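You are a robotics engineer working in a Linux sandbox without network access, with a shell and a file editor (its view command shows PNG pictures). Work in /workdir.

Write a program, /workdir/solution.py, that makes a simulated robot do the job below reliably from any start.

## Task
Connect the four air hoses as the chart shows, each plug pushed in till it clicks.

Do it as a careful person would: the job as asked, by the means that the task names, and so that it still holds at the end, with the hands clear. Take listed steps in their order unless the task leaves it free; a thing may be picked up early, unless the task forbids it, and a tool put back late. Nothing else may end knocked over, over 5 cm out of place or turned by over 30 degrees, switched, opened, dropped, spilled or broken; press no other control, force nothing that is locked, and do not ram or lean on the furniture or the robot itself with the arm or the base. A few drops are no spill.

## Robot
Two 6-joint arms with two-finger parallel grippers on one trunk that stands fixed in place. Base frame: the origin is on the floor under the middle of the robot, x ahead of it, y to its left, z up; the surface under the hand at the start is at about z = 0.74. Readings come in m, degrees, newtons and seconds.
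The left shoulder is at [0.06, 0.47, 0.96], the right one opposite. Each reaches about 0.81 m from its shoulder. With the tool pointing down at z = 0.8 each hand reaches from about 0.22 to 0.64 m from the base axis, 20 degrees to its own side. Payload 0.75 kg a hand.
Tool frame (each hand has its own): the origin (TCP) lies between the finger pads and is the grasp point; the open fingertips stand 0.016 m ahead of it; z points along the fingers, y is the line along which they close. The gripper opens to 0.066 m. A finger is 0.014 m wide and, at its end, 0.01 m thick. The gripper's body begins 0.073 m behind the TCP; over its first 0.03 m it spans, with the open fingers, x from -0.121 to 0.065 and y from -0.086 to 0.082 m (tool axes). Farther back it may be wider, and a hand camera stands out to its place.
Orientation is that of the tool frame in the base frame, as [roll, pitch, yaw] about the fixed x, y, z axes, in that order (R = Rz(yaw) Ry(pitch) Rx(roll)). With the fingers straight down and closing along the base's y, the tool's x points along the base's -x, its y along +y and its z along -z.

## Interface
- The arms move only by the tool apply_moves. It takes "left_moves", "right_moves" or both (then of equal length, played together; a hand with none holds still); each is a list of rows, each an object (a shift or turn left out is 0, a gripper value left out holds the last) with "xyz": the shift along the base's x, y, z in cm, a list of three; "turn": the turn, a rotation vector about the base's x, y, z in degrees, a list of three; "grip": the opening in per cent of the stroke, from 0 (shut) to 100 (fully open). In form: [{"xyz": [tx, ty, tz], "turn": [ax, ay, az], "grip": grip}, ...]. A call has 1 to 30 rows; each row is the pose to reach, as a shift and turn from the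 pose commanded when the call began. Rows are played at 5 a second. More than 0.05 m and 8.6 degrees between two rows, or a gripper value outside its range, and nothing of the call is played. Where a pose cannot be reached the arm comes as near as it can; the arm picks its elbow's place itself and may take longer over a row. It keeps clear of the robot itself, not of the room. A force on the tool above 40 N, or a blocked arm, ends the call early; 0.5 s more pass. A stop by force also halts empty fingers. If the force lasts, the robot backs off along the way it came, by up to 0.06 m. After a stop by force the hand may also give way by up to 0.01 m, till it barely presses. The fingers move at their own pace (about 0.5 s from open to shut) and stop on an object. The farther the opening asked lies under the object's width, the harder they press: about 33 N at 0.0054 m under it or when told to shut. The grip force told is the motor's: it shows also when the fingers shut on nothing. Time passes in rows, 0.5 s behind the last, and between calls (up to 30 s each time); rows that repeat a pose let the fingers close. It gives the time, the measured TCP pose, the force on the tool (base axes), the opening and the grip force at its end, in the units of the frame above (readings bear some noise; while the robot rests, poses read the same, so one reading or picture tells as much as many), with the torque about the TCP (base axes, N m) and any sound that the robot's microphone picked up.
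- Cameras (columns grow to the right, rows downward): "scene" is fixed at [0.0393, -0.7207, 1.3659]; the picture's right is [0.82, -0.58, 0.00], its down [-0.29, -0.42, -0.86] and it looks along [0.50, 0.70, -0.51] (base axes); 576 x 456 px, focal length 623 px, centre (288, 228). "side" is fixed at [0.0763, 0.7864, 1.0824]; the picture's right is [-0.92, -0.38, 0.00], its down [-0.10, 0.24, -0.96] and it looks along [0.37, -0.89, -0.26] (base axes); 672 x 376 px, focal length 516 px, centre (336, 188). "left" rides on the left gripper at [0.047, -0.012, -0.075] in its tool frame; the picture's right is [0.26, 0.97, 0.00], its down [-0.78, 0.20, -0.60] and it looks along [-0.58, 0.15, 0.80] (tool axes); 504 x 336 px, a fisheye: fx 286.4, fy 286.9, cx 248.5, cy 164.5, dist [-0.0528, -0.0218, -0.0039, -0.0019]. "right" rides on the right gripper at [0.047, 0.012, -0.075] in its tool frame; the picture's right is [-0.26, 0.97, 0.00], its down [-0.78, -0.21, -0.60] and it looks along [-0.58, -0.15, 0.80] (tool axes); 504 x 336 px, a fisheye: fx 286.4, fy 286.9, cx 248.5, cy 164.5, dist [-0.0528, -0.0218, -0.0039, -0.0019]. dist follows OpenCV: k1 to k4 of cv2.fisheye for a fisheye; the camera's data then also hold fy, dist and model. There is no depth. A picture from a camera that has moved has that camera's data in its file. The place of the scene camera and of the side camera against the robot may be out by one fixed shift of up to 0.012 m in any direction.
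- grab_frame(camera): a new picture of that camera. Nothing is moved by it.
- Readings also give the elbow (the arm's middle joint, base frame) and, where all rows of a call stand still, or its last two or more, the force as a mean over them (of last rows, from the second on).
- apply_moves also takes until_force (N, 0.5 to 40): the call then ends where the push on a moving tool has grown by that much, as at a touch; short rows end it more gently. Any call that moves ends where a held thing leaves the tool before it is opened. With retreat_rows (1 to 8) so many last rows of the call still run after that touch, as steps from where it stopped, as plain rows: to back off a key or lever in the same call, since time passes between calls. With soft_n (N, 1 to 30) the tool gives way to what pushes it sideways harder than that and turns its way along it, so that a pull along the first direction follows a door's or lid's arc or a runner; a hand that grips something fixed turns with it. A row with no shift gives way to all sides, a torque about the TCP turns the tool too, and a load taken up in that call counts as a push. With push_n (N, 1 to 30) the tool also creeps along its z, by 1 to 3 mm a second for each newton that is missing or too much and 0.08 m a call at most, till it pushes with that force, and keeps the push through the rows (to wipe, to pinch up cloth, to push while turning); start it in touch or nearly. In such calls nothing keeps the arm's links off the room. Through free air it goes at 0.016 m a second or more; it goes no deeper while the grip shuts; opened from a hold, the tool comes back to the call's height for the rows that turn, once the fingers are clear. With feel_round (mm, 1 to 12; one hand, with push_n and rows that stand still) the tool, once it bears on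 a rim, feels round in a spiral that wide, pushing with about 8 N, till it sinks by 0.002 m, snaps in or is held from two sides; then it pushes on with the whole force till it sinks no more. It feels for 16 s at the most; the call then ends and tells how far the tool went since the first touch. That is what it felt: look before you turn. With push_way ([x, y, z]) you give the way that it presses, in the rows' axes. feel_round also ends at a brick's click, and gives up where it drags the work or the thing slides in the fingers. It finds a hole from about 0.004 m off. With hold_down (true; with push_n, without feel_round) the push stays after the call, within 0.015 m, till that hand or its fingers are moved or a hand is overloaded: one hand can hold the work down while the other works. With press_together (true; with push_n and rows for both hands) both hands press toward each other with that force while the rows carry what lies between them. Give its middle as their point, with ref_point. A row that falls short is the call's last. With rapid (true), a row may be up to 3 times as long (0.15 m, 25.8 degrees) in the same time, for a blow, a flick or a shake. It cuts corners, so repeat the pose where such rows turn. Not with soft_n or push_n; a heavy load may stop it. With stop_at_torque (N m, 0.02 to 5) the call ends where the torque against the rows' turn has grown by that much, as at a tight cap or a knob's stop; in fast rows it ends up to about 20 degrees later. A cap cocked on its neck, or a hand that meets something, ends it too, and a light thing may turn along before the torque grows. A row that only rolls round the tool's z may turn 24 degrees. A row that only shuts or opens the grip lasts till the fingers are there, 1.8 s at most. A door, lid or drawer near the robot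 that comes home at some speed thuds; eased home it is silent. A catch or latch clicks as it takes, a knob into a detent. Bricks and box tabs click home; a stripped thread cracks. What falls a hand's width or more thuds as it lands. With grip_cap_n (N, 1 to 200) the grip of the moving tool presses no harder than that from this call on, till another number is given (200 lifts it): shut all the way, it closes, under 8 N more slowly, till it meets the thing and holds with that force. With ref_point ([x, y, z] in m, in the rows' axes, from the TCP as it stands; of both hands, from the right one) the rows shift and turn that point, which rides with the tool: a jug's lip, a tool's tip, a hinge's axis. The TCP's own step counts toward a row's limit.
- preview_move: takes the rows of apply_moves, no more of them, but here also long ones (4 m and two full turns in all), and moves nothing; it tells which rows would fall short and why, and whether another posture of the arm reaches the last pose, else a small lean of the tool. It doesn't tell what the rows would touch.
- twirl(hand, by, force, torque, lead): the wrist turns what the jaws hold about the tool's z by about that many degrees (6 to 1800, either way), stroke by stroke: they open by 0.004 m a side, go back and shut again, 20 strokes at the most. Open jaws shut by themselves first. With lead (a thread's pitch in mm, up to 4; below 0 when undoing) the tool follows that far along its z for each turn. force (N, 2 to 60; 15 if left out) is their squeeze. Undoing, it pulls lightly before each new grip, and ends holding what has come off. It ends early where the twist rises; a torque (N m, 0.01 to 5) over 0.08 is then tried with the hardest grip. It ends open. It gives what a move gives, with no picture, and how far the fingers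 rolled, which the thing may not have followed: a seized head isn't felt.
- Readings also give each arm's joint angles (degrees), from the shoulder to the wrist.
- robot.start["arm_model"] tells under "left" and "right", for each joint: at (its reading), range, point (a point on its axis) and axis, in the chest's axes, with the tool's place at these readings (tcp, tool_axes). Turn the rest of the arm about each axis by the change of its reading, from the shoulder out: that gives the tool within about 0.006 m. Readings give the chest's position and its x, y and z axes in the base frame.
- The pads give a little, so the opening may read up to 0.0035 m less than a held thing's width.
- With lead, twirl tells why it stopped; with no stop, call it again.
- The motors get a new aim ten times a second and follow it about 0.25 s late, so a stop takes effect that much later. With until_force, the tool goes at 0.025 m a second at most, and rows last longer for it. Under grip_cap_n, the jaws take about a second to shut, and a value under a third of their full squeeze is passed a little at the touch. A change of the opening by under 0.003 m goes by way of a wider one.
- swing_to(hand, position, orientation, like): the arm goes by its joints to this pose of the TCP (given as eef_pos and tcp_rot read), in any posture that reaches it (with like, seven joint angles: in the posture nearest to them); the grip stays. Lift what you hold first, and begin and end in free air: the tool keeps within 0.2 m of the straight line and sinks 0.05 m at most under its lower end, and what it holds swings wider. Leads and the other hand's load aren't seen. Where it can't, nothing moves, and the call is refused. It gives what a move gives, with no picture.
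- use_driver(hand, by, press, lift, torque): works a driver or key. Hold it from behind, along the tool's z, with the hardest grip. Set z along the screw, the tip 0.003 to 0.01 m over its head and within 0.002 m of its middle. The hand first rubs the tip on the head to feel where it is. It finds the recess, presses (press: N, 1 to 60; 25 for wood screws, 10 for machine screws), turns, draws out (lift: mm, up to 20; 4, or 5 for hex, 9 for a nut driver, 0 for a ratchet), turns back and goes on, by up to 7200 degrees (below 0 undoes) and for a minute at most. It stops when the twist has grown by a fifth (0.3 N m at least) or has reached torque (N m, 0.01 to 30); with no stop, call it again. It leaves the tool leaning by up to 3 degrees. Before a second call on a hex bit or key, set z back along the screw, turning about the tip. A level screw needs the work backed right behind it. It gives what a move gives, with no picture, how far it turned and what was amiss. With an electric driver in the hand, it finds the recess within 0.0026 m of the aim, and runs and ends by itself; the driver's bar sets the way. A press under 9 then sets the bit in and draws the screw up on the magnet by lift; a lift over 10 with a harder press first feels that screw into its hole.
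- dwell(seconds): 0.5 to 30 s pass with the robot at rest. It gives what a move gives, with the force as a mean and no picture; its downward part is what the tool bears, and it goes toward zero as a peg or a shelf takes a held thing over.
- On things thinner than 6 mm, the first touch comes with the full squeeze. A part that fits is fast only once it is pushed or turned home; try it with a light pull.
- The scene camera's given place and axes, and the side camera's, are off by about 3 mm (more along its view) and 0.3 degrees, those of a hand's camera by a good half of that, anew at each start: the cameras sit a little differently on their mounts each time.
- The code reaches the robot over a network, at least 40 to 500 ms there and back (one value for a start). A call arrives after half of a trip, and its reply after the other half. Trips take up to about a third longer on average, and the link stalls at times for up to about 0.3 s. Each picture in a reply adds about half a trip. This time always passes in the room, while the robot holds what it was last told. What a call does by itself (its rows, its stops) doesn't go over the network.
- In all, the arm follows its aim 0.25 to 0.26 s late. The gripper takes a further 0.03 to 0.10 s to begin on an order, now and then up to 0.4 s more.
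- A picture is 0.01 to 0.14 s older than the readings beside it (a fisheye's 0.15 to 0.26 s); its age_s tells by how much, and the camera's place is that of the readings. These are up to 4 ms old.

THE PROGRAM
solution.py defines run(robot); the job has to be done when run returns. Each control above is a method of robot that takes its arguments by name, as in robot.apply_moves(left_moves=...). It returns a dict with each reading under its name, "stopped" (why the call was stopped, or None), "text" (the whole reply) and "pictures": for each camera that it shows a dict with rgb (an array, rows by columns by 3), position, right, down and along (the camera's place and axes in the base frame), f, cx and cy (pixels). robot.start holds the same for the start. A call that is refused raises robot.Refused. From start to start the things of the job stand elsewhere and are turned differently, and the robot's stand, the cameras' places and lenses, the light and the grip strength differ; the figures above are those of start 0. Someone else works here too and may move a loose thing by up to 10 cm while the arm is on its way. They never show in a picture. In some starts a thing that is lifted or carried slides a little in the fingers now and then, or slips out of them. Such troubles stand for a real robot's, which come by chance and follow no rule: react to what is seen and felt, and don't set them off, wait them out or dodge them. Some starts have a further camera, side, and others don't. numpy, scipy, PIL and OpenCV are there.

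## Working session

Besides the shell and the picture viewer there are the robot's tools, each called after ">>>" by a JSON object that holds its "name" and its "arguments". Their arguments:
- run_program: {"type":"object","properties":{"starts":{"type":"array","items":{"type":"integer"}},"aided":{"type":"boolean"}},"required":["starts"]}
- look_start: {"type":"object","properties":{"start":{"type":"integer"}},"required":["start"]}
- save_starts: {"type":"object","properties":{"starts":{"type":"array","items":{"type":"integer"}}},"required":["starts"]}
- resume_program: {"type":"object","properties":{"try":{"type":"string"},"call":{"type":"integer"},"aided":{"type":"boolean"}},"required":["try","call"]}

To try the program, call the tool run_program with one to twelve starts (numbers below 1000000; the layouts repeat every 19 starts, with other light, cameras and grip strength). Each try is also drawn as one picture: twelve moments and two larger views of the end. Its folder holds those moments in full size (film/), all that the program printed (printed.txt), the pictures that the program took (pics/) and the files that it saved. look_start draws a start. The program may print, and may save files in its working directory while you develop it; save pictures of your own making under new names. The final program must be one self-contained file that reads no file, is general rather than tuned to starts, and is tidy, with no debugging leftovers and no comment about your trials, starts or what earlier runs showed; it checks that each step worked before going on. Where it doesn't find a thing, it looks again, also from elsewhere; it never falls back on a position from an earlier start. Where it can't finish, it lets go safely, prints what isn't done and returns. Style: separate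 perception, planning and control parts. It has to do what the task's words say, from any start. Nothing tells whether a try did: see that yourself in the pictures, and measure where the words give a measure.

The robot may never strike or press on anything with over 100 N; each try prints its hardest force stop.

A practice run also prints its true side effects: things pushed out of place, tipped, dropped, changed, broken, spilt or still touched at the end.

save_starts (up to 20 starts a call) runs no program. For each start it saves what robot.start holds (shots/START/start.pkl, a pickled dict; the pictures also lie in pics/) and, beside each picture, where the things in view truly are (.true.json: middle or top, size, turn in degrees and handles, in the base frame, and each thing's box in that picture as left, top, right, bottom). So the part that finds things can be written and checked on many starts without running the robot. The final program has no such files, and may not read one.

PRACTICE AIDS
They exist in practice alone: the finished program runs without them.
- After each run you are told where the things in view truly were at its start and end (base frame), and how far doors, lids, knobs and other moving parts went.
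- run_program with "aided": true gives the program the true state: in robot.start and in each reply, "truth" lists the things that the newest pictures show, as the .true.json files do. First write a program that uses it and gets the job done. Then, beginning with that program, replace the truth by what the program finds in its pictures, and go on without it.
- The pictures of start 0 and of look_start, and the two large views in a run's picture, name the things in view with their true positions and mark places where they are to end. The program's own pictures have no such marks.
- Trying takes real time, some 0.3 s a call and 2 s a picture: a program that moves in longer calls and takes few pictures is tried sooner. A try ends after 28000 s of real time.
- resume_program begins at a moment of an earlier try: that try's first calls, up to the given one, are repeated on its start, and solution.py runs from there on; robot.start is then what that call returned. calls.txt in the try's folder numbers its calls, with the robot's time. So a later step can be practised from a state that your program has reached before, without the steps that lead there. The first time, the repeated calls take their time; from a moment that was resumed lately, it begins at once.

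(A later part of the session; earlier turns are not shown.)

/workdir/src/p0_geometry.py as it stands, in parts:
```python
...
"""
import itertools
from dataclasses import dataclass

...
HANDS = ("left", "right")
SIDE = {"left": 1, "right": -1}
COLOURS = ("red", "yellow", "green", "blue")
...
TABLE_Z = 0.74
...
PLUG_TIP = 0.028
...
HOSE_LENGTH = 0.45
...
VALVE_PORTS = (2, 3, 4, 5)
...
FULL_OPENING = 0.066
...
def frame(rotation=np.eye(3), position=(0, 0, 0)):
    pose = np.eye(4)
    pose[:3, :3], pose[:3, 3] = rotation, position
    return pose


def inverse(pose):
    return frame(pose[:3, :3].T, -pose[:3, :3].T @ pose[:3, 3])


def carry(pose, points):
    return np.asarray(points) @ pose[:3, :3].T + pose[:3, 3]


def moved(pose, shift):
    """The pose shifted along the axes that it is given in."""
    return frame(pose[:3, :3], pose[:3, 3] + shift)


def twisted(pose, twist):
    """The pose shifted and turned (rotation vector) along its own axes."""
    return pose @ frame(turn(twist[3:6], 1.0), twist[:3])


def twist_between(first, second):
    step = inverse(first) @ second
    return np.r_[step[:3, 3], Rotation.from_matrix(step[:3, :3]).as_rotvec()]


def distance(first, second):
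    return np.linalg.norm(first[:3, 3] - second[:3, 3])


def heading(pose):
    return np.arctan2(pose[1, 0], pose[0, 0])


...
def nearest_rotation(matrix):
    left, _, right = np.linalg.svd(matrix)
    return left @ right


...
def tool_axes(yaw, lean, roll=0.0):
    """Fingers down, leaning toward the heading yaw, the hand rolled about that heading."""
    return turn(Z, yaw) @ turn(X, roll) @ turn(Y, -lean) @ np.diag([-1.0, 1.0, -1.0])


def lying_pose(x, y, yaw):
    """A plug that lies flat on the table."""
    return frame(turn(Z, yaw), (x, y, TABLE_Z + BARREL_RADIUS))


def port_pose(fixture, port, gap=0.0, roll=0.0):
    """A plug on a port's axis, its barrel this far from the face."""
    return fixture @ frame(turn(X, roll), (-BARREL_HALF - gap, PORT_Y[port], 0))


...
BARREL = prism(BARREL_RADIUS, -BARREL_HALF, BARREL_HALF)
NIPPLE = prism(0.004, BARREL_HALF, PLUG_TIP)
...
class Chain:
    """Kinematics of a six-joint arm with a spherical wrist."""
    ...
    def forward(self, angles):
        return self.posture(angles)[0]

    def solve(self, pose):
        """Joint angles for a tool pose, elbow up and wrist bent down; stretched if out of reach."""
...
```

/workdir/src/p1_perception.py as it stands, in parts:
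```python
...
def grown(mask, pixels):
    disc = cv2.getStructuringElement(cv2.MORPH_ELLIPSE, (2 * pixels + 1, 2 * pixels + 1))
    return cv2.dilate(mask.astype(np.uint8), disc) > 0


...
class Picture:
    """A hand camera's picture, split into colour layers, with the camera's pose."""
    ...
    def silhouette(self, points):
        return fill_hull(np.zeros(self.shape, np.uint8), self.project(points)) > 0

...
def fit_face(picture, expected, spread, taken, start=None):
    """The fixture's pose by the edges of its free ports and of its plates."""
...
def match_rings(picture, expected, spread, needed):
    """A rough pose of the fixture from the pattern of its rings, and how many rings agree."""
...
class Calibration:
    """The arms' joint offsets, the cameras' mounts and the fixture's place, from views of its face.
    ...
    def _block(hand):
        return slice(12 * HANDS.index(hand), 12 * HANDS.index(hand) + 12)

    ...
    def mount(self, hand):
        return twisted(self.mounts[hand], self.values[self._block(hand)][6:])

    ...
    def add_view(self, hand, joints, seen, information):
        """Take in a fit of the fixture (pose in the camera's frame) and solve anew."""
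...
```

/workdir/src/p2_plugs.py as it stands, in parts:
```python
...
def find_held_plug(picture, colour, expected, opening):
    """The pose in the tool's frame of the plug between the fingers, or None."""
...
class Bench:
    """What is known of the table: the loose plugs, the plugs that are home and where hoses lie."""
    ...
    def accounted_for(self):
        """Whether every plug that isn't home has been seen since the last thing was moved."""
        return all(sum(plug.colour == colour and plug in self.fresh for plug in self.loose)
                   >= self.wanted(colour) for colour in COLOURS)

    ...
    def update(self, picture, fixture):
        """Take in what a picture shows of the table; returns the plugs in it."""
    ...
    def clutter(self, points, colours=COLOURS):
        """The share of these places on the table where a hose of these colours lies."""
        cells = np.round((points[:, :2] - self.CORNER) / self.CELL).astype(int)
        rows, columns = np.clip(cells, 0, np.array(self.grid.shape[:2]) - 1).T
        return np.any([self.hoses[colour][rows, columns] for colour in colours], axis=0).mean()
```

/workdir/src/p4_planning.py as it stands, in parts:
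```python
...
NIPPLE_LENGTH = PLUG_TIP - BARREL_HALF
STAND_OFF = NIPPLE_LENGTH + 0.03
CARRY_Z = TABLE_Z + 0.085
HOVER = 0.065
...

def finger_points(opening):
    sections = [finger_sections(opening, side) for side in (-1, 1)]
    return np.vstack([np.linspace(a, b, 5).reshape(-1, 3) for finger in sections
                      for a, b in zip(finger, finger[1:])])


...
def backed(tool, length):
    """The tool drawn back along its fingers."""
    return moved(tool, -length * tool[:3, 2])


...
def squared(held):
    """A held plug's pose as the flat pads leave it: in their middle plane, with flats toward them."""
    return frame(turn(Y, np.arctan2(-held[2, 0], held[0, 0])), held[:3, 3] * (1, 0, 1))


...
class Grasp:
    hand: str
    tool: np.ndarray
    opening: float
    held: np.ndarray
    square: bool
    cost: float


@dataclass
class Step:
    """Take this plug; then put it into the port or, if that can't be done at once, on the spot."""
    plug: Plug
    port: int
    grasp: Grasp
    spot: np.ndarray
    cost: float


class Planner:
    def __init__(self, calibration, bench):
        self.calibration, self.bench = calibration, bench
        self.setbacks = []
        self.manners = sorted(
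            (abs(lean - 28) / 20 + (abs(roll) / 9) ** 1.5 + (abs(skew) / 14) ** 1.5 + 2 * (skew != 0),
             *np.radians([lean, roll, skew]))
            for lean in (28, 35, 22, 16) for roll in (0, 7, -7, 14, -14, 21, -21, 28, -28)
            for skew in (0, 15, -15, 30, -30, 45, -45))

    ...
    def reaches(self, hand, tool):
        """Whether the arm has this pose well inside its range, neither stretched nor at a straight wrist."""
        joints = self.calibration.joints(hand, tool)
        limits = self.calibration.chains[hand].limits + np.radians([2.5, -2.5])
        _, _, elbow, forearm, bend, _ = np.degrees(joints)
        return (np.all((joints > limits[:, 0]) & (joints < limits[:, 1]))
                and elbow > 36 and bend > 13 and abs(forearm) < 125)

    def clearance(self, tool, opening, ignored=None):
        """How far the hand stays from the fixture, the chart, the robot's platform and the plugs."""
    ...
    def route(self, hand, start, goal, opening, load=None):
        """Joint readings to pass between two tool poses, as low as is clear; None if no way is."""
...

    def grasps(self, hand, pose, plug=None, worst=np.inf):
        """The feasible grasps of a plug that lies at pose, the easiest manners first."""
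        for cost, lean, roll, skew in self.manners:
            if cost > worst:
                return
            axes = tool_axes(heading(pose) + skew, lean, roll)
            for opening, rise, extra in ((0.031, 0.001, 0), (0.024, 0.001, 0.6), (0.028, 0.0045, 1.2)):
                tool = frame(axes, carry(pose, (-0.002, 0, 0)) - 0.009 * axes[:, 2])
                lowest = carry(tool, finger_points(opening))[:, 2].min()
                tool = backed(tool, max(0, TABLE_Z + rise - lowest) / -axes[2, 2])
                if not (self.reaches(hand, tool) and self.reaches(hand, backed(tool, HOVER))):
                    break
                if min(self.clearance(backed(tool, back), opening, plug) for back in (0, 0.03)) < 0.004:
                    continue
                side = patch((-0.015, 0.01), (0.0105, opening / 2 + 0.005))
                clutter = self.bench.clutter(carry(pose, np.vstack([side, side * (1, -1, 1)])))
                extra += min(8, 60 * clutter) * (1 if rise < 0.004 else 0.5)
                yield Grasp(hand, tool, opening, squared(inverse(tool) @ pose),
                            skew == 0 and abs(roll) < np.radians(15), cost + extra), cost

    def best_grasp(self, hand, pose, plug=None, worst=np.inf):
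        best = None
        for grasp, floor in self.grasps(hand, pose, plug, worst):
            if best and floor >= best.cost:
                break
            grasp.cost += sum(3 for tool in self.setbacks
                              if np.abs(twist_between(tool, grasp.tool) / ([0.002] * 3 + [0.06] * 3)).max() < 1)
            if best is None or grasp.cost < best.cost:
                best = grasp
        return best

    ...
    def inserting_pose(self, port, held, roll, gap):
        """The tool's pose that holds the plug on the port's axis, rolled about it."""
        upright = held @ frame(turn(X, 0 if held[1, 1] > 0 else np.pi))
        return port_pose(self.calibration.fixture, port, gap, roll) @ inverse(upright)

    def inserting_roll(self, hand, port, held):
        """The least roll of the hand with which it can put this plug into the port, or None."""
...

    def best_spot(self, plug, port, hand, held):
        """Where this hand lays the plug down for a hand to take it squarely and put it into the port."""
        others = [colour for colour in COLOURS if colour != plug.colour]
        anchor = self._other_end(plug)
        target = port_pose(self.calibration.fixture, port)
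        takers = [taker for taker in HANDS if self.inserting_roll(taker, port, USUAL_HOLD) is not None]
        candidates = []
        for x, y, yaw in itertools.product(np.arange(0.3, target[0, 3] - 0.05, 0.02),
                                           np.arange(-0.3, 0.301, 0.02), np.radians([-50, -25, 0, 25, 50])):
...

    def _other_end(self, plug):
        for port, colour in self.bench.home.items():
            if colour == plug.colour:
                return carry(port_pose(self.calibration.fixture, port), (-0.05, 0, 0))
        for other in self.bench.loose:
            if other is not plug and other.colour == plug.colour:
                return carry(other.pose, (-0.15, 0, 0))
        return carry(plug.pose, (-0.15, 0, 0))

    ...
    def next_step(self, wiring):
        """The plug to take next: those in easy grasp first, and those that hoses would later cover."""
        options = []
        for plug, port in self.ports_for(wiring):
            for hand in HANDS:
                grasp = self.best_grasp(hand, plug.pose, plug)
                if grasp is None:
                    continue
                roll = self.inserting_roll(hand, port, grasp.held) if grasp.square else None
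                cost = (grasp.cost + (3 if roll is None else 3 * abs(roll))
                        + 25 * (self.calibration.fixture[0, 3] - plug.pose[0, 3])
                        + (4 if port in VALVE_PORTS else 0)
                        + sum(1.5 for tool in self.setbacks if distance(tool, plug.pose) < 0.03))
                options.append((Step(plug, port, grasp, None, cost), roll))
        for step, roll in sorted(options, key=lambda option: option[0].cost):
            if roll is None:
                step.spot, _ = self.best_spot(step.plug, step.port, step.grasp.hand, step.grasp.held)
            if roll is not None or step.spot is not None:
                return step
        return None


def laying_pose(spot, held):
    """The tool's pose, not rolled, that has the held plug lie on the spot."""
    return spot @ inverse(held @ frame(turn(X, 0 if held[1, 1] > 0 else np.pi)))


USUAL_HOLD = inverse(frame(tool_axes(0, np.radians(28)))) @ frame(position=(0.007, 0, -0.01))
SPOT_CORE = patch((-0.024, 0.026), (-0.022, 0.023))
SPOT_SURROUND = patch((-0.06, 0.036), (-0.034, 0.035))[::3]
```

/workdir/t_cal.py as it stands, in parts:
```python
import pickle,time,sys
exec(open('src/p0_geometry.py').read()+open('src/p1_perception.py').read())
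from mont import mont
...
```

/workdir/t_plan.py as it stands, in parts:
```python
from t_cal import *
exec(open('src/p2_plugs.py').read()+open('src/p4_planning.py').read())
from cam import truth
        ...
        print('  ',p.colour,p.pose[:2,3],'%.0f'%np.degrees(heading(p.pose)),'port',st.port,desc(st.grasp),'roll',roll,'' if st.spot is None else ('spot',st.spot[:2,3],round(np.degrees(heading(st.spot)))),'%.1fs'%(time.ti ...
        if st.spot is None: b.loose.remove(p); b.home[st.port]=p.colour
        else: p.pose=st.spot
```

```bash
cd /workdir/src && python3 - <<'EOF'
s=open('p4_planning.py').read()
s=s.replace('''def finger_points(opening):''','''@functools.lru_cache(maxsize=32)
def finger_points(opening):''')
s=s.replace('''    square: bool
    cost: float
''','''    square: bool
    crowding: float
    cost: float
''')
s=s.replace('''                extra += min(8, 60 * clutter) * (1 if rise < 0.004 else 0.5)
                yield Grasp(hand, tool, opening, squared(inverse(tool) @ pose),
                            skew == 0 and abs(roll) < np.radians(15), cost + extra), cost
''','''                crowding = min(8, 60 * clutter) * (1 if rise < 0.004 else 0.5)
                yield Grasp(hand, tool, opening, squared(inverse(tool) @ pose),
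                            skew == 0 and abs(roll) < np.radians(15), crowding, cost + extra + crowding), cost
''')
s=s.replace('''                cost = (grasp.cost + (3 if roll is None else 3 * abs(roll))
                        + 25 * (self.calibration.fixture[0, 3] - plug.pose[0, 3])
                        + (4 if port in VALVE_PORTS else 0)
                        + sum(1.5 for tool in self.setbacks if distance(tool, plug.pose) < 0.03))
                options.append((Step(plug, port, grasp, None, cost), roll))
        for step, roll in sorted(options, key=lambda option: option[0].cost):
            if roll is None:
                step.spot, _ = self.best_spot(step.plug, step.port, step.grasp.hand, step.grasp.held)
            if roll is not None or step.spot is not None:
                return step
        return None
''','''                effort = grasp.cost + (3 if roll is None else 3 * abs(roll))
                options.append((self._patience(plug, port) + grasp.crowding + 0.05 * effort,
                                Step(plug, port, grasp, None), roll))
        for _, step, roll in sorted(options, key=lambda option: option[0]):
            if roll is None:
                step.spot = self.best_spot(step.plug, step.port, step.grasp.hand, step.grasp.held,
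                                           step.grasp.square)
            if roll is not None or step.spot is not None:
                return step
        return None

    def _patience(self, plug, port):
        """How well a plug can wait: the nearer to the fixture, the sooner a hose will cover it."""
        if plug is self.handed_over:
            return -10
        return (25 * (self.calibration.fixture[0, 3] - plug.pose[0, 3]) + (4 if port in VALVE_PORTS else 0)
                + sum(1.5 for tool in self.setbacks if distance(tool, plug.pose) < 0.03))
''')
s=s.replace('''    spot: np.ndarray
    cost: float
''','''    spot: np.ndarray
''')
s=s.replace('''        self.setbacks = []
''','''        self.setbacks = []
        self.handed_over = None
''')
i=s.index('    def best_spot('); j=s.index('    def _other_end(')
s=s[:i]+'''    def best_spot(self, plug, port, hand, held, firm):
        """Where this hand lays the plug down for a hand to take it squarely and put it into the port.

        A plug that isn't firmly held is only moved clear, and turned as little as may be."""
        others = [colour for colour in COLOURS if colour != plug.colour]
        anchor = self._other_end(plug)
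        target = port_pose(self.calibration.fixture, port)
        takers = [taker for taker in HANDS if self.inserting_roll(taker, port, USUAL_HOLD) is not None]
        if firm:
            ys, yaws = np.arange(-0.3, 0.301, 0.02), np.radians([-50, -25, 0, 25, 50])
        else:
            ys = plug.pose[1, 3] + np.arange(-0.1, 0.101, 0.02)
            yaws = heading(plug.pose) + np.radians([-50, -25, 0, 25, 50])
        candidates = []
        for x, y, yaw in itertools.product(np.arange(0.3, target[0, 3] - 0.06, 0.02), ys, yaws):
            spot = lying_pose(x, y, yaw)
            tail = carry(spot, (-0.06, 0, 0))
            if np.linalg.norm(tail - anchor) > HOSE_LENGTH - 0.13 or any(
                    other is not plug and distance(other.pose, spot) < 0.055 for other in self.bench.loose):
                continue
            swing = np.arccos(np.clip(spot[:3, 0] @ plug.pose[:3, 0], -1, 1))
            cost = (6 * distance(spot, plug.pose) + (6 * distance(spot, target) if firm else swing)
                    + 0.3 * abs(yaw) + 80 * self.bench.clutter(carry(spot, SPOT_CORE), others)
                    + 20 * self.bench.clutter(carry(spot, SPOT_SURROUND), others)
                    + sum(2 for tool in self.setbacks if distance(tool, spot) < 0.03))
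            candidates.append((cost, x, y, yaw))
        for _, *place in sorted(candidates):
            spot = lying_pose(*place)
            tool = laying_pose(spot, held)
            if (self.reaches(hand, tool) and self.reaches(hand, moved(tool, 0.07 * Z))
                    and self.clearance(tool, 0.03, plug) > 0.012
                    and any(self._takes_easily(taker, spot, plug) for taker in (takers if firm else [hand]))):
                return spot
        return None

    def _takes_easily(self, hand, spot, plug):
        """Whether the usual grasp is open to this hand even if the plug comes to lie a little off."""
        offsets = ((0.012, 0, 0), (0, -0.012 * SIDE[hand], 0), (0, 0, 0.2), (0, 0, -0.2))
        tools = [laying_pose(lying_pose(*(np.r_[spot[:2, 3], heading(spot)] + offset)), USUAL_HOLD)
                 for offset in offsets]
        return all(self.reaches(hand, tool) and self.reaches(hand, backed(tool, HOVER))
                   and self.clearance(tool, 0.031, plug) > 0.005 for tool in tools)

'''+s[j:]
open('p4_planning.py','w').write(s)
s=open('p0_geometry.py').read()
s=s.replace('import itertools\n','import functools\nimport itertools\n')
open('p0_geometry.py','w').write(s)
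EOF
cat > p5_control.py <<'EOF'
# ======================================================================================
# Control
# ======================================================================================

class Setback(Exception):
    """A step that didn't work and may be tried again."""


class Link:
    """The robot and its latest readings."""

    def __init__(self, robot):
        self.robot, self.readings = robot, robot.start

    def move(self, hand, rows, **options):
        self.readings = self.robot.apply_moves(**{hand + "_moves": rows}, **options)
        return self.readings

    def read_pose(self, hand):
        rotation = Rotation.from_euler("xyz", self.readings[hand + "_tcp_rot"], degrees=True)
        return frame(rotation.as_matrix(), self.readings[hand + "_eef_pos"])


class Arm:
    """Moves one arm to true poses. Friction holds each joint short of its aim, so the aim leads
    by what the joint lacked when it last went the same way."""

    FRICTION = np.radians([0.25, 0.65, 0.55, 0.28, 0.28, 0.28])
    STILL = np.radians([0.03, 0.04, 0.05, 0.1, 0.08, 0.15])

    def __init__(self, hand, link, calibration):
        self.hand, self.link, self.calibration = hand, link, calibration
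        self.chain = calibration.chains[hand]
        self.lead = {1: self.FRICTION.copy(), -1: -self.FRICTION}
        self.aim = self.joints

    @property
    def joints(self):
        return self.chain.solve(self.link.read_pose(self.hand))

    @property
    def tool(self):
        return self.calibration.tool(self.hand, self.joints)

    @property
    def opening(self):
        return self.link.readings[self.hand + "_width"]

    @property
    def force(self):
        return np.array(self.link.readings[self.hand + "_wrist_force"])

    def follow(self, path, pace=0.03, opening=None, **options):
        """Go through these joint readings. Returns why the move was stopped, or None."""
        start = joints = self.joints
        aims, ways = [self.aim], np.zeros(6)
        for goal in path:
            moving = np.abs(goal - joints) > self.STILL
            ways = np.where(moving, np.sign(goal - joints), ways)
            joints = np.where(moving, goal, joints)
            aims.append(np.where(moving, goal + np.where(ways > 0, self.lead[1], self.lead[-1]), aims[-1]))
        steps = self._steps(aims, pace)
        for first in range(0, len(steps), 28):
            stopped = self._play(steps[first:first + 28], opening, options)
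            if stopped:
                return stopped
        self._learn(ways, np.abs(self.joints - start).max() > np.radians(5))
        return None

    def _steps(self, aims, pace):
        """The aims with enough others between them for rows of the given length."""
        steps = []
        for first, second in zip(aims, aims[1:]):
            poses = [self.chain.forward(joints) for joints in np.linspace(first, second, 9)]
            twists = np.array([twist_between(a, b) for a, b in zip(poses, poses[1:])]).reshape(-1, 2, 3)
            shift, angle = 8 * np.linalg.norm(twists, axis=2).max(axis=0)
            count = max(shift / pace, angle / np.radians(7.5), np.abs(second - first).max() / np.radians(12))
            steps += list(np.linspace(first, second, int(count) + 2)[1:])
        return steps

    def _play(self, steps, opening, options):
        origin, rows = self.chain.forward(self.aim), []
        for joints in steps + steps[-1:]:
            shift, rotation = twist_between(origin, self.chain.forward(joints)).reshape(2, 3) @ origin[:3, :3].T
            rows.append({"xyz": (100 * shift).tolist(), "turn": np.degrees(rotation).tolist()})
        if opening is not None:
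            rows[0]["grip"] = 100 * opening / FULL_OPENING
        stopped = self.link.move(self.hand, rows, **options)["stopped"]
        self.aim = steps[-1]
        if stopped:
            self.forget_aim()
        return stopped

    def _learn(self, ways, far):
        lack = self.aim - self.joints
        for way in (1, -1):
            change = np.where(ways == way, lack - self.lead[way], 0)
            self.lead[way] = self.lead[way] + change
            self.lead[-way] = self.lead[-way] + (0.7 * change if far else 0)
        for way in (1, -1):
            width = np.clip(self.lead[1] - self.lead[-1], 0.8 * self.FRICTION, 3 * self.FRICTION)
            self.lead[-way] = np.where(ways == way, self.lead[way] - way * width, self.lead[-way])

    def forget_aim(self):
        """After the robot has changed its aim by itself, take it to be where the arm is."""
        self.aim = self.joints + (self.lead[1] + self.lead[-1]) / 2

    def line(self, goal, pace=0.012, **options):
        """Go straight to a true pose."""
        start = self.tool
        twist = twist_between(start, goal)
        count = int(max(np.linalg.norm(twist[:3]) / pace, np.linalg.norm(twist[3:]) / 0.08)) + 1
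        path = [self.calibration.joints(self.hand, twisted(start, share * twist))
                for share in np.linspace(0, 1, count + 1)[1:]]
        return self.follow(path, pace=0.04, **options)

    def miss(self, goal, point):
        """How far a point in the tool's frame is from where the goal has it."""
        return carry(self.tool, point) - carry(goal, point)

    def settle(self, goal, allowed, point=(0, 0, 0.01), tries=5):
        """Correct until the point is within allowed (x, y, z) of its place; returns whether it is."""
        for _ in range(tries):
            if np.all(np.abs(self.miss(goal, point)) <= allowed):
                return True
            if self.line(goal):
                return False
        return np.all(np.abs(self.miss(goal, point)) <= allowed)

    def grip(self, opening):
        self.link.move(self.hand, [{"grip": 100 * opening / FULL_OPENING}] * 2)


class Eyes:
    """Takes pictures with the hand cameras and keeps calibration and bench up to date."""

    def __init__(self, link, calibration, bench):
        self.link, self.calibration, self.bench = link, calibration, bench

    def picture(self, arm):
        data = self.link.robot.grab_frame(camera=arm.hand)["pictures"][arm.hand]
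        return Picture(data, arm.tool @ self.calibration.mount(arm.hand), arm.tool, arm.opening)

    def locate(self, arm, picture, taken=()):
        """Calibrate on the fixture in the picture; returns its pose as seen there, or None."""
        fixture, spread = self.calibration.fixture, self.calibration.spread(arm.hand, arm.joints)
        doubt, start = np.sqrt(np.diag(spread)[:3].max()), None
        if doubt > 0.003 and not self.bench.home:
            start = match_rings(picture, fixture, spread, 5 if doubt > 0.012 else 2)
            if start is None:
                return None
        fit = fit_face(picture, fixture, 4 * spread, [*self.bench.home, *taken], start)
        if fit is None or fit.edges < 25 or fit.support < 0.6:
            return None
        seen = inverse(picture.camera) @ fit.pose
        self.calibration.add_view(arm.hand, arm.joints, seen, fit.information)
        picture.tool, picture.camera = arm.tool, arm.tool @ self.calibration.mount(arm.hand)
        return picture.camera @ seen

    def look(self, arm):
        """Look at the table with an empty hand; returns the plugs seen."""
        picture = self.picture(arm)
        self.locate(arm, picture)
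        if self.calibration.count(arm.hand) < 2:
            return []
        return self.bench.update(picture, self.calibration.fixture)

    def look_at_held(self, arm, colour, expected):
        """The held plug's pose in the tool's frame, and the fixture's as seen past it (or None)."""
        picture = self.picture(arm)
        held = find_held_plug(picture, colour, expected, arm.opening)
        if held is None:
            raise Setback(f"the {colour} plug isn't between the fingers")
        for part in (BARREL, NIPPLE):
            picture.hidden |= grown(picture.silhouette(carry(picture.tool @ held, part)), 3)
        return held, self.locate(arm, picture)


class Hands:
    """The arms' skills: going places, picking, laying down and inserting."""

    def __init__(self, link, calibration, bench, planner, eyes):
        self.link, self.calibration, self.bench, self.planner, self.eyes = link, calibration, bench, planner, eyes
        self.arms = {hand: Arm(hand, link, calibration) for hand in HANDS}

    def go(self, arm, goal, opening=None, load=None):
        widest = round(max(arm.opening, opening or 0), 3)
        path = self.planner.route(arm.hand, arm.tool, goal, widest, load)
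        if path is None:
            raise Setback("there is no clear way for the hand")
        stopped = arm.follow(path, pace=0.04 if load is None else 0.02, opening=opening)
        if stopped:
            raise Setback(f"the {arm.hand} arm was stopped: {stopped}")

    def park(self, hand):
        arm, pose = self.arms[hand], look_out(hand, *PARKED)
        if distance(arm.tool, pose) > 0.03:
            self.go(arm, pose, FULL_OPENING)

    def take_turn(self, hand):
        """This hand's arm, with the other one out of its way."""
        self.park(HANDS[1 - HANDS.index(hand)])
        return self.arms[hand]

    def pick(self, plug, grasp):
        """Take the plug off the table; returns the grasp as made and the plug's pose in the hand."""
        arm = self.take_turn(grasp.hand)
        self.go(arm, backed(grasp.tool, HOVER), 0.04)
        for back in (HOVER, 0.02):
            grasp = self._regard(arm, plug, grasp, back)
            arm.line(backed(grasp.tool, back * 0.02 / HOVER if back == HOVER else 0.002), opening=grasp.opening)
        arm.settle(grasp.tool, (0.0015, 0.0015, 0.0012), tries=3)
        expected = squared(inverse(arm.tool) @ plug.pose)
        arm.grip(0)
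        self.bench.fresh.clear()
        if not 0.0135 < arm.opening < (0.0175 if grasp.square else 0.026):
            raise Setback(f"the fingers closed to {1000 * arm.opening:.1f} mm, not on the {plug.colour} plug")
        arm.line(moved(arm.tool, 0.03 * Z), pace=0.008)
        held, _ = self.eyes.look_at_held(arm, plug.colour, expected)
        return grasp, held

    def _regard(self, arm, plug, grasp, back):
        """Look at the plug from just behind its grasp, and follow it if it lies elsewhere."""
        for _ in range(3):
            if plug not in self.eyes.look(arm):
                raise Setback(f"the {plug.colour} plug isn't where it was")
            grasp = self.planner.best_grasp(arm.hand, plug.pose, plug, like=grasp)
            if grasp is None:
                raise Setback(f"the {plug.colour} plug can't be grasped as it lies")
            twist = twist_between(arm.tool, backed(grasp.tool, back))
            if np.linalg.norm(twist[:2]) < 0.15 * back + 0.002 and np.linalg.norm(twist[3:]) < 0.15:
                break
            self.go(arm, backed(grasp.tool, back))
        return grasp

    def lay_down(self, arm, plug, spot, held):
        held = squared(held)
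        tool = laying_pose(spot, held)
        lowest = carry(tool, finger_points(0.02))[:, 2].min()
        tool = moved(tool, max(0.0005, TABLE_Z + 0.001 - lowest) * Z)
        self._carry(arm, moved(tool, 0.03 * Z), held, min(CARRY_Z, TABLE_Z + 0.04 + 0.3 * distance(arm.tool, tool)))
        arm.line(moved(tool, 0.002 * Z), pace=0.008)
        arm.settle(tool, (0.01, 0.01, 0.0015), tries=2)
        plug.pose = arm.tool @ held
        plug.pose = lying_pose(*plug.pose[:2, 3], heading(plug.pose))
        self.let_go(arm)

    def _carry(self, arm, goal, held, height):
        """Lift the plug to this height, take it across and lower it to the goal."""
        over = [moved(pose, max(0, height - (pose @ held)[2, 3]) * Z) for pose in (arm.tool, goal)]
        for pose in over + [goal]:
            if distance(arm.tool, pose) > 0.01 or pose is goal:
                self.go(arm, pose, load=held)
            if arm.opening < 0.013:
                raise Setback("the plug slipped out of the fingers")

    def let_go(self, arm):
        arm.grip(0.026)
        arm.line(backed(arm.tool, 0.045))

    def insert(self, arm, colour, port, held):
        roll = self.planner.inserting_roll(arm.hand, port, squared(held))

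        def pose(gap):
            return moved(self.planner.inserting_pose(port, held, roll, gap), shift)

        shift = np.zeros(3)
        self._carry(arm, pose(STAND_OFF + 0.012), held, CARRY_Z)
        for gap in (STAND_OFF, NIPPLE_LENGTH + 0.012, NIPPLE_LENGTH + 0.004):
            arm.line(pose(gap))
            arm.settle(pose(gap), (0.003, 0.0007, 0.0007), carry(held, PLUG_TIP * X))
            held, seen = self.eyes.look_at_held(arm, colour, squared(held))
            if seen is not None:
                shift = (port_pose(seen, port) - port_pose(self.calibration.fixture, port))[:3, 3]
            print("   align", gap, "shift", shift * 1000, "tip miss", arm.miss(pose(gap), carry(held, PLUG_TIP * X)) * 1000)
        arm.settle(pose(gap), (0.003, 0.0007, 0.0007), carry(held, PLUG_TIP * X))
        for gap in np.arange(NIPPLE_LENGTH, -0.012, -0.003):
            path = [self.calibration.joints(arm.hand, pose(gap))]
            lead = {way: value.copy() for way, value in arm.lead.items()}
            arm.aim, before = arm.aim, arm.joints
            step = path[0] - self.calibration.joints(arm.hand, pose(gap + 0.003))
            arm._play([path[0] + np.where(step > 0, lead[1], lead[-1])], None, {})
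            text = self.link.readings["text"]
            print("   push", round(gap * 1000, 1), "tip", arm.miss(pose(0), carry(held, PLUG_TIP * X)) * 1000, "F", arm.force,
                  self.link.readings["stopped"], [line for line in text.split("\n") if "sound" in line or "click" in line or "heard" in line])
            if "click" in text or self.link.readings["stopped"]:
                print(text)
                break
        held, seen = self.eyes.look_at_held(arm, colour, squared(held))
        print("   end tip", arm.miss(pose(0), carry(held, PLUG_TIP * X)) * 1000)
        arm.line(arm.tool)
        self.let_go(arm)


EOF
cat > p6_job.py <<'EOF'
# ======================================================================================
# Job
# ======================================================================================

PARKED = (0.27, 0.29, 1.02, 12)
OVERVIEWS = ((0.33, 0.1, 1.0, 38), (0.33, -0.02, 1.0, 38), (0.33, 0.2, 1.02, 38), (0.37, 0.08, 0.97, 42))
LOOK_OUTS = ((0.3, 0.1, 1.0, 14), PARKED, (0.24, 0.12, 1.0, 2), (0.34, 0.18, 0.97, 24),
             (0.24, 0.3, 1.0, 2), (0.34, 0.32, 0.97, 24), (0.33, 0.0, 0.95, 24))


def look_out(hand, x, y, z, lean):
    return frame(tool_axes(0, np.radians(lean)), (x, SIDE[hand] * y, z))


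def calibration_poses(hand, fixture):
    """Poses that show the fixture's face from near by and from several sides."""
    side = SIDE[hand]
    for back, y, z, yaw, lean, roll in ((0.15, 0.14, 0.93, 0, 32, 0), (0.11, 0.12, 0.86, 30, 30, 0),
                                        (0.12, 0.1, 0.85, -75, 25, 15), (0.09, 0.17, 0.85, -40, 25, -10),
                                        (0.08, 0.06, 0.84, 0, 30, -15), (0.08, 0.23, 0.83, 0, 32, 5)):
        place = (fixture[0, 3] - back, side * max(0.02, y + side * fixture[1, 3]), z)
        yield frame(tool_axes(*np.radians([side * yaw, lean, side * roll])), place)


class Job:
    def __init__(self, robot):
        self.link = Link(robot)
        start = robot.start
        chest = frame(nearest_rotation(np.array(start["chest axes"]).T), start["chest position"])
        chains = {hand: Chain(start["arm_model"][hand], chest) for hand in HANDS}
        mounts = {}
        for hand in HANDS:
            data = start["pictures"][hand]
            axes = nearest_rotation(np.array([data["right"], data["down"], data["along"]]).T)
            mounts[hand] = inverse(self.link.read_pose(hand)) @ frame(axes, data["position"])
        self.calibration, self.bench = Calibration(chains, mounts), Bench()
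        self.planner = Planner(self.calibration, self.bench)
        self.eyes = Eyes(self.link, self.calibration, self.bench)
        self.hands = Hands(self.link, self.calibration, self.bench, self.planner, self.eyes)
        self.wiring = {"yellow": (2, 6), "green": (3, 7), "blue": (4, 0), "red": (5, 1)}

    def calibrate(self, hand):
        arm = self.hands.take_turn(hand)
        for place in OVERVIEWS:
            self.hands.go(arm, look_out(hand, *place), FULL_OPENING)
            self.eyes.look(arm)
            if self.calibration.count(hand):
                break
        for pose in calibration_poses(hand, self.calibration.fixture):
            if self.planner.reaches(hand, pose) and self.planner.clearance(pose, FULL_OPENING) > 0.025:
                self.hands.go(arm, pose)
                self.eyes.look(arm)

    def survey(self, first):
        """Look over the table until all loose plugs are seen, the given hand first."""
        order = (first, HANDS[1 - HANDS.index(first)])
        views = [(order[0], LOOK_OUTS[0]), (order[1], PARKED)]
        views += [(hand, place) for hand in order for place in LOOK_OUTS if (hand, place) not in views]
        for hand, place in views:
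            arm = self.hands.arms[hand] if place is PARKED else self.hands.take_turn(hand)
            if distance(arm.tool, look_out(hand, *place)) > 0.03:
                self.hands.go(arm, look_out(hand, *place), FULL_OPENING)
            self.eyes.look(arm)
            if self.bench.accounted_for():
                return

    def work(self, step):
        plug, arm = step.plug, self.hands.arms[step.grasp.hand]
        self.planner.handed_over = None
        grasp, held = self.hands.pick(plug, step.grasp)
        if grasp.square and self.planner.inserting_roll(arm.hand, step.port, squared(held)) is not None:
            self.hands.insert(arm, plug.colour, step.port, held)
            self.bench.loose.remove(plug)
            self.bench.home[step.port] = plug.colour
        else:
            spot = self.planner.best_spot(plug, step.port, arm.hand, squared(held), grasp.square)
            self.hands.lay_down(arm, plug, spot, held)
            self.planner.handed_over = plug

    def run(self):
        for hand in HANDS:
            self.calibrate(hand)
        hand = HANDS[-1]
        self.bench.fresh.clear()
        for _ in range(STEPS):
            self.survey(hand)
            step = self.planner.next_step(self.wiring)
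            if step is None:
                break
            hand = step.grasp.hand
            try:
                self.work(step)
            except Setback as setback:
                print("setback:", setback)
                self.planner.setbacks.append(step.grasp.tool)
                self.hands.let_go(self.hands.arms[hand])
                self.bench.fresh.clear()
        for hand in HANDS:
            self.hands.park(hand)


STEPS = 3


def run(robot):
    Job(robot).run()
EOF
python3 - <<'EOF'
s=open('/workdir/src/p4_planning.py').read()
s=s.replace('''    def best_grasp(self, hand, pose, plug=None, worst=np.inf):
        best = None
        for grasp, floor in self.grasps(hand, pose, plug, worst):
            if best and floor >= best.cost:
                break
''','''    def best_grasp(self, hand, pose, plug, like=None):
        """The easiest grasp; one in the manner of like is kept unless another is clearly better."""
        best = None
        for grasp, floor in self.grasps(hand, pose, plug):
            if best and floor >= best.cost:
                break
            if like and np.linalg.norm(twist_between(like.tool, grasp.tool)[3:]) > 0.09:
                grasp.cost += 0.7
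''').replace('''    def grasps(self, hand, pose, plug=None, worst=np.inf):''','''    def grasps(self, hand, pose, plug):''').replace('''            if cost > worst:
                return
''','')
open('/workdir/src/p4_planning.py','w').write(s)
EOF
cat > dev.py <<'EOF'


# ---- development wrapper (not part of the final program) ----
import pickle, time, traceback
np.set_printoptions(precision=2, suppress=True, linewidth=200)
LOG = []
class _Rec:
    def __init__(s, r): s._r = r; s.start = r.start; s.Refused = r.Refused; s.n = 0; LOG.append(('start', {}, r.start))
    def __getattr__(s, k):
        f = getattr(s._r, k)
        def g(**a):
            s.n += 1; r = f(**a); LOG.append((k, a, r)); return r
        return g
def _pose(T): 
    return '(%.4f %.4f %.4f) yaw %.1f pitch %.1f' % (*T[:3, 3], np.degrees(heading(T)), np.degrees(np.arcsin(T[2, 0])))
def _wrap(cls, name, after=None, before=None):
    f = getattr(cls, name)
    def g(self, *a, **k):
        if before: before(self, *a, **k)
        r = f(self, *a, **k)
        if after: after(self, r, *a, **k)
        return r
    setattr(cls, name, g)
def _n(): return len(LOG) - 1
def _follow(s, r, path, *a, **k):
    g = s.calibration.tool(s.hand, path[-1])
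    print('      #%d %s t=%.0f miss' % (_n(), s.hand[0], s.link.readings['time_s']), s.miss(g, (0, 0, 0.01)) * 1000, 'dq', np.degrees(s.joints - path[-1]), 'lack', np.degrees(s.aim - s.joints), 'F', s.force, 'w', s.opening, r or '', s.link.readings.get('sound') or '')
_wrap(Arm, 'follow', _follow)
def _loc(s, r, arm, *a, **k):
    c = s.calibration
    print('    #%d locate' % _n(), arm.hand, None if r is None else twist_between(c.fixture, r) * ([1000] * 3 + [57.3] * 3), _pose(c.fixture), np.degrees(c.offsets(arm.hand)), c.values[c._block(arm.hand)][6:9] * 1000)
_wrap(Eyes, 'locate', _loc)
def _look(s, r, arm):
    print('    #%d plugs' % _n(), '; '.join('%s %.3f %.3f %.0f l%.1f' % (p.colour[0], *p.pose[:2, 3], np.degrees(heading(p.pose)), p.lead) for p in r))
_wrap(Eyes, 'look', _look)
_wrap(Eyes, 'look_at_held', lambda s, r, arm, c, e: print('    #%d held' % _n(), _pose(r[0]), 'expected', _pose(e), 'w', arm.opening))
def _g(g): return '%s cost %.1f crowd %.1f open %.3f sq %d z' % (g.hand, g.cost, g.crowding, g.opening, g.square) + str(g.tool[:3, 2])
_wrap(Planner, 'next_step', lambda s, r, w: print('STEP', r and (r.plug.colour, _pose(r.plug.pose), 'port', r.port, _g(r.grasp), r.spot is not None and _pose(r.spot))))
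_wrap(Hands, 'pick', lambda s, r, p, g: print('  PICKED', _g(r[0]), _pose(p.pose)))
_wrap(Hands, 'lay_down', None, lambda s, arm, p, spot, held: print('  LAY', _pose(spot)))
_wrap(Arm, 'grip', lambda s, r, o: print('      #%d grip' % _n(), o, s.opening, 'F', s.force, _pose(s.tool)))
_run = run
def run(robot):
    try: _run(_Rec(robot))
    except Exception: print(traceback.format_exc())
    finally:
        if not getattr(robot, 'replay', False): pickle.dump(LOG, open('log.pkl', 'wb'))
EOF
cat > /workdir/build.sh <<'EOF'
#!/bin/bash
cd /workdir/src
if [ "$1" = final ]; then cat p?_*.py > ../solution.py; else cat p?_*.py dev.py > ../solution.py; fi
python3 -m py_compile ../solution.py && wc -l ../solution.py
EOF
chmod +x /workdir/build.sh; /workdir/build.sh; cd /workdir; sed -i 's/if st.spot is None: b.loose.remove(p); b.home\[st.port\]=p.colour/pl.handed_over=None\n        if st.spot is None: b.loose.remove(p); b.home[st.port]=p.colour/; s/else: p.pose=st.spot/else: p.pose=st.spot; pl.handed_over=p/' t_plan.py; time python3 t_plan.py 0 9
```

```text
1509 ../solution.py
layout 0 8 [0.51 0.  ]
   green [ 0.47 -0.18] 107 port 7 right cost 5.0 open 0.031 sq 0 z [ 0.2   0.48 -0.86] roll None ('spot', array([ 0.38, -0.14]), 107) 1.9s
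   green [ 0.38 -0.14] 107 port 3 right cost 0.0 open 0.031 sq 1 z [-0.14  0.45 -0.88] roll 8.0  1.4s
   red [0.44 0.11] -115 port 1 left cost 4.2 open 0.031 sq 0 z [ 0.2 -0.4 -0.9] roll None ('spot', array([0.38, 0.07]), -115) 1.4s
   red [0.38 0.07] -115 port 1 left cost 0.0 open 0.031 sq 1 z [-0.2  -0.43 -0.88] roll 0.0  0.8s
   green [ 0.42 -0.19] 106 port 7 right cost 0.0 open 0.031 sq 1 z [-0.13  0.45 -0.88] roll 0.0  0.9s
   yellow [ 0.38 -0.07] 94 port 6 right cost 0.0 open 0.031 sq 1 z [-0.03  0.47 -0.88] roll 0.0  0.7s
   blue [0.32 0.15] -76 port 0 left cost 0.0 open 0.031 sq 1 z [ 0.11 -0.46 -0.88] roll 0.0  0.5s
   red [0.39 0.14] -116 port 5 left cost 0.0 open 0.031 sq 1 z [-0.21 -0.42 -0.88] roll -16.0  0.3s
   yellow [ 0.32 -0.07] 94 port 2 right cost 0.0 open 0.031 sq 1 z [-0.03  0.47 -0.88] roll 16.0  0.3s
   blue [0.27 0.14] -76 port 4 left cost 0.6 open 0.031 sq 1 z [ 0.07 -0.27 -0.96] roll -16.0  0.1s
   done []
layout 9 8 [0.56 0.  ]
   green [ 0.52 -0.12] 113 port 7 right cost 11.2 open 0.031 sq 0 z [ 0.48  0.22 -0.85] roll None ('spot', array([ 0.44, -0.2 ]), 113) 2.6s
   green [ 0.44 -0.2 ] 113 port 3 right cost 0.0 open 0.031 sq 1 z [-0.18  0.43 -0.88] roll 16.0  1.1s
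   yellow [ 0.47 -0.05] 102 port 6 right cost 0.7 open 0.031 sq 1 z [ 0.01  0.48 -0.88] roll 0.0  0.9s
   red [0.46 0.12] -66 port 1 left cost 0.0 open 0.031 sq 1 z [ 0.19 -0.43 -0.88] roll 0.0  1.0s
   green [ 0.47 -0.14] 112 port 7 right cost 1.9 open 0.024 sq 1 z [ 0.01  0.3  -0.95] roll 0.0  1.1s
   blue [0.4  0.02] -112 port 0 left cost 0.0 open 0.031 sq 1 z [-0.18 -0.44 -0.88] roll 0.0  0.9s
   yellow [ 0.41 -0.06] 102 port 2 right cost 0.0 open 0.031 sq 1 z [-0.1   0.46 -0.88] roll None ('spot', array([ 0.44, -0.02]), 0) 1.3s
   yellow [ 0.44 -0.02] 0 port 2 left cost 0.0 open 0.031 sq 1 z [ 0.47  0.   -0.88] roll 0.0  0.3s
   red [0.41 0.1 ] -61 port 5 left cost 0.0 open 0.031 sq 1 z [ 0.23 -0.41 -0.88] roll None ('spot', array([0.48, 0.  ]), 0) 0.8s
   red [0.48 0.  ] 0 port 5 right cost 0.0 open 0.031 sq 1 z [ 0.47  0.   -0.88] roll 0.0  0.2s
   blue [0.35 0.05] -113 port 4 left cost 0.0 open 0.031 sq 1 z [-0.18 -0.43 -0.88] roll -16.0  0.2s
   done []
real	0m20.349s
user	0m19.910s
sys	0m0.228s
```

>>> {"name": "run_program", "arguments": {"starts": [1], "aided": true}}

```text
start 1: the program ran to its end; ended at 193 s after 123 calls; force stops 0; side effects: none; picture: runs/006_start1/film.png
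truly, at the start (base frame, m): blue air hose middle [0.261, 0.292, 0.743]; blue hose plug middle [0.286, 0.161, 0.748], turned 26.0 degrees; blue hose plug middle [0.338, 0.183, 0.748], turned 26.0 degrees; yellow air hose middle [0.375, -0.081, 0.743]; yellow hose plug middle [0.366, 0.05, 0.748], turned -1.0 degrees; yellow hose plug middle [0.422, 0.046, 0.748], turned -1.0 degrees; red air hose middle [0.426, 0.365, 0.743]; red hose plug middle [0.4, 0.234, 0.748], turned 4.0 degrees; red hose plug middle [0.456, 0.235, 0.748], turned 4.0 degrees; green air hose middle [0.44, -0.215, 0.743]; green hose plug middle [0.417, -0.084, 0.748], turned 0.0 degrees; green hose plug middle [0.473, -0.086, 0.748], turned 0.0 degrees
truly, at the end (base frame, m): blue air hose middle [0.261, 0.283, 0.743]; blue hose plug middle [0.286, 0.161, 0.748], turned 25.0 degrees; blue hose plug middle [0.323, 0.162, 0.748], turned 25.0 degrees; yellow air hose middle [0.375, -0.081, 0.743]; yellow hose plug middle [0.366, 0.05, 0.748], turned -1.0 degrees; yellow hose plug middle [0.422, 0.046, 0.748], turned -1.0 degrees; red air hose middle [0.354, 0.123, 0.785]; red hose plug middle [0.404, 0.1, 0.748], turned -143.0 degrees; red hose plug middle [0.494, 0.034, 0.78], turned 126.0 degrees; green air hose middle [0.439, -0.215, 0.743]; green hose plug middle [0.417, -0.084, 0.748], turned 0.0 degrees; green hose plug middle [0.47, -0.086, 0.748], turned 2.0 degrees
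155  
      #105 l t=172 miss [ 0.87 -1.61  2.44] dq [ 0.09 -0.01 -0.35 -0.22  0.17  0.37] lack [-0.01 -0.99 -1.5   0.77  0.83 -0.97] F [ 6.5 -8.9 -4.8] w 0.0155  
      #106 l t=173 miss [-1.52 -0.02 -0.79] dq [-0.01 -0.1   0.19  0.55 -0.13 -0.8 ] lack [-0.2  -0.9  -1.69  0.44  0.95 -0.4 ] F [ 4.4 -5.9 -5.5] w 0.0155  
      #107 l t=174 miss [ 0.97  1.32 -0.65] dq [-0.06  0.06  0.14 -0.48 -0.03  0.57] lack [-0.15  0.88 -2.43  0.7   1.3  -0.74] F [-6.8 10.8  3. ] w 0.0155  
    #108 locate left [ 0.03  0.25  0.37  0.02 -0.01  0.05] (0.5072 0.1004 0.7797) yaw 0.1 pitch 0.0 [-1.64  0.11  0.22  3.72 -0.52 -1.38] [-0.34  0.94 -1.68]
    #108 held (-0.0016 0.0012 0.0069) yaw -179.0 pitch 34.9 expected (-0.0017 0.0000 0.0074) yaw 180.0 pitch 34.6 w 0.0155
   align 0.018000000000000002 shift [0.08 0.23 0.34] tip miss [ 0.41  1.13 -0.1 ]
      #109 l t=176 miss [ 0.08  0.35 -0.5 ] dq [-0.05  0.08 -0.13  0.24  0.12 -0.48] lack [-0.11 -1.09 -1.57  0.45  0.83 -0.48] F [  8.9 -14.   -5.8] w 0.0155  
   push 14.0 tip [-14.7    0.33   0.07] F [-7.5 11.4  3.4] None []
   push 11.0 tip [-13.36  -0.98   0.19] F [-9.1 13.4  3.2] None []
   push 8.0 tip [-13.08  -1.18   0.23] F [-13.1  16.2   6.5] None []
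   push 5.0 tip [-7.32 -0.54  0.8 ] F [-11.8  15.4   6.6] None []
   push 2.0 tip [-6.37 -0.56  0.72] F [-12.7  13.5   7.7] None []
   push -1.0 tip [-5.52 -0.64  0.3 ] F [-17.6  19.9   9.6] None []
   push -4.0 tip [-5.03 -0.98 -0.05] F [-20.3  22.6   9.5] None []
   push -7.0 tip [-3.   -1.15 -1.27] F [-21.2  22.5  10.4] None []
   push -10.0 tip [-0.69 -0.98 -1.14] F [-23.5  24.4  11.3] None ['heard: snap']
    #119 locate left [0.22 0.15 0.18 0.05 0.03 0.05] (0.5071 0.1004 0.7797) yaw 0.1 pitch 0.0 [-1.63  0.12  0.22  3.73 -0.53 -1.37] [-0.33  0.96 -1.71]
    #119 held (-0.0017 0.0013 0.0064) yaw 179.4 pitch 31.3 expected (-0.0016 0.0000 0.0069) yaw 180.0 pitch 34.9 w 0.0156
   end tip [-0.96 -0.3   1.  ]
      #120 l t=187 miss [ 0.11  0.02 -0.15] dq [-0.04  0.03 -0.08  0.16  0.02 -0.16] lack [-1.15  1.21 -2.99  0.32  0.06 -2.13] F [-22.3  22.7  11.4] w 0.0156  
      #121 grip 0.026 0.0252 F [-12.   13.6   5.4] (0.4929 0.0302 0.7837) yaw -179.2 pitch -34.4
      #122 l t=190 miss [0.72 0.19 0.49] dq [-0.02  0.17 -0.44  0.09  0.46 -0.01] lack [ 0.02 -1.26 -1.13  0.83  0.84 -0.25] F [  9.6 -15.2  -6.3] w 0.0257  
      #123 l t=193 miss [-0.78 -2.77 13.47] dq [ 0.04 -1.33 -1.36  0.69  0.82 -0.38] lack [-0.23  0.07  0.23  0.14  0.02 -0.1 ] F [ 5.7 -6.4  0.9] w 0.0656
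```

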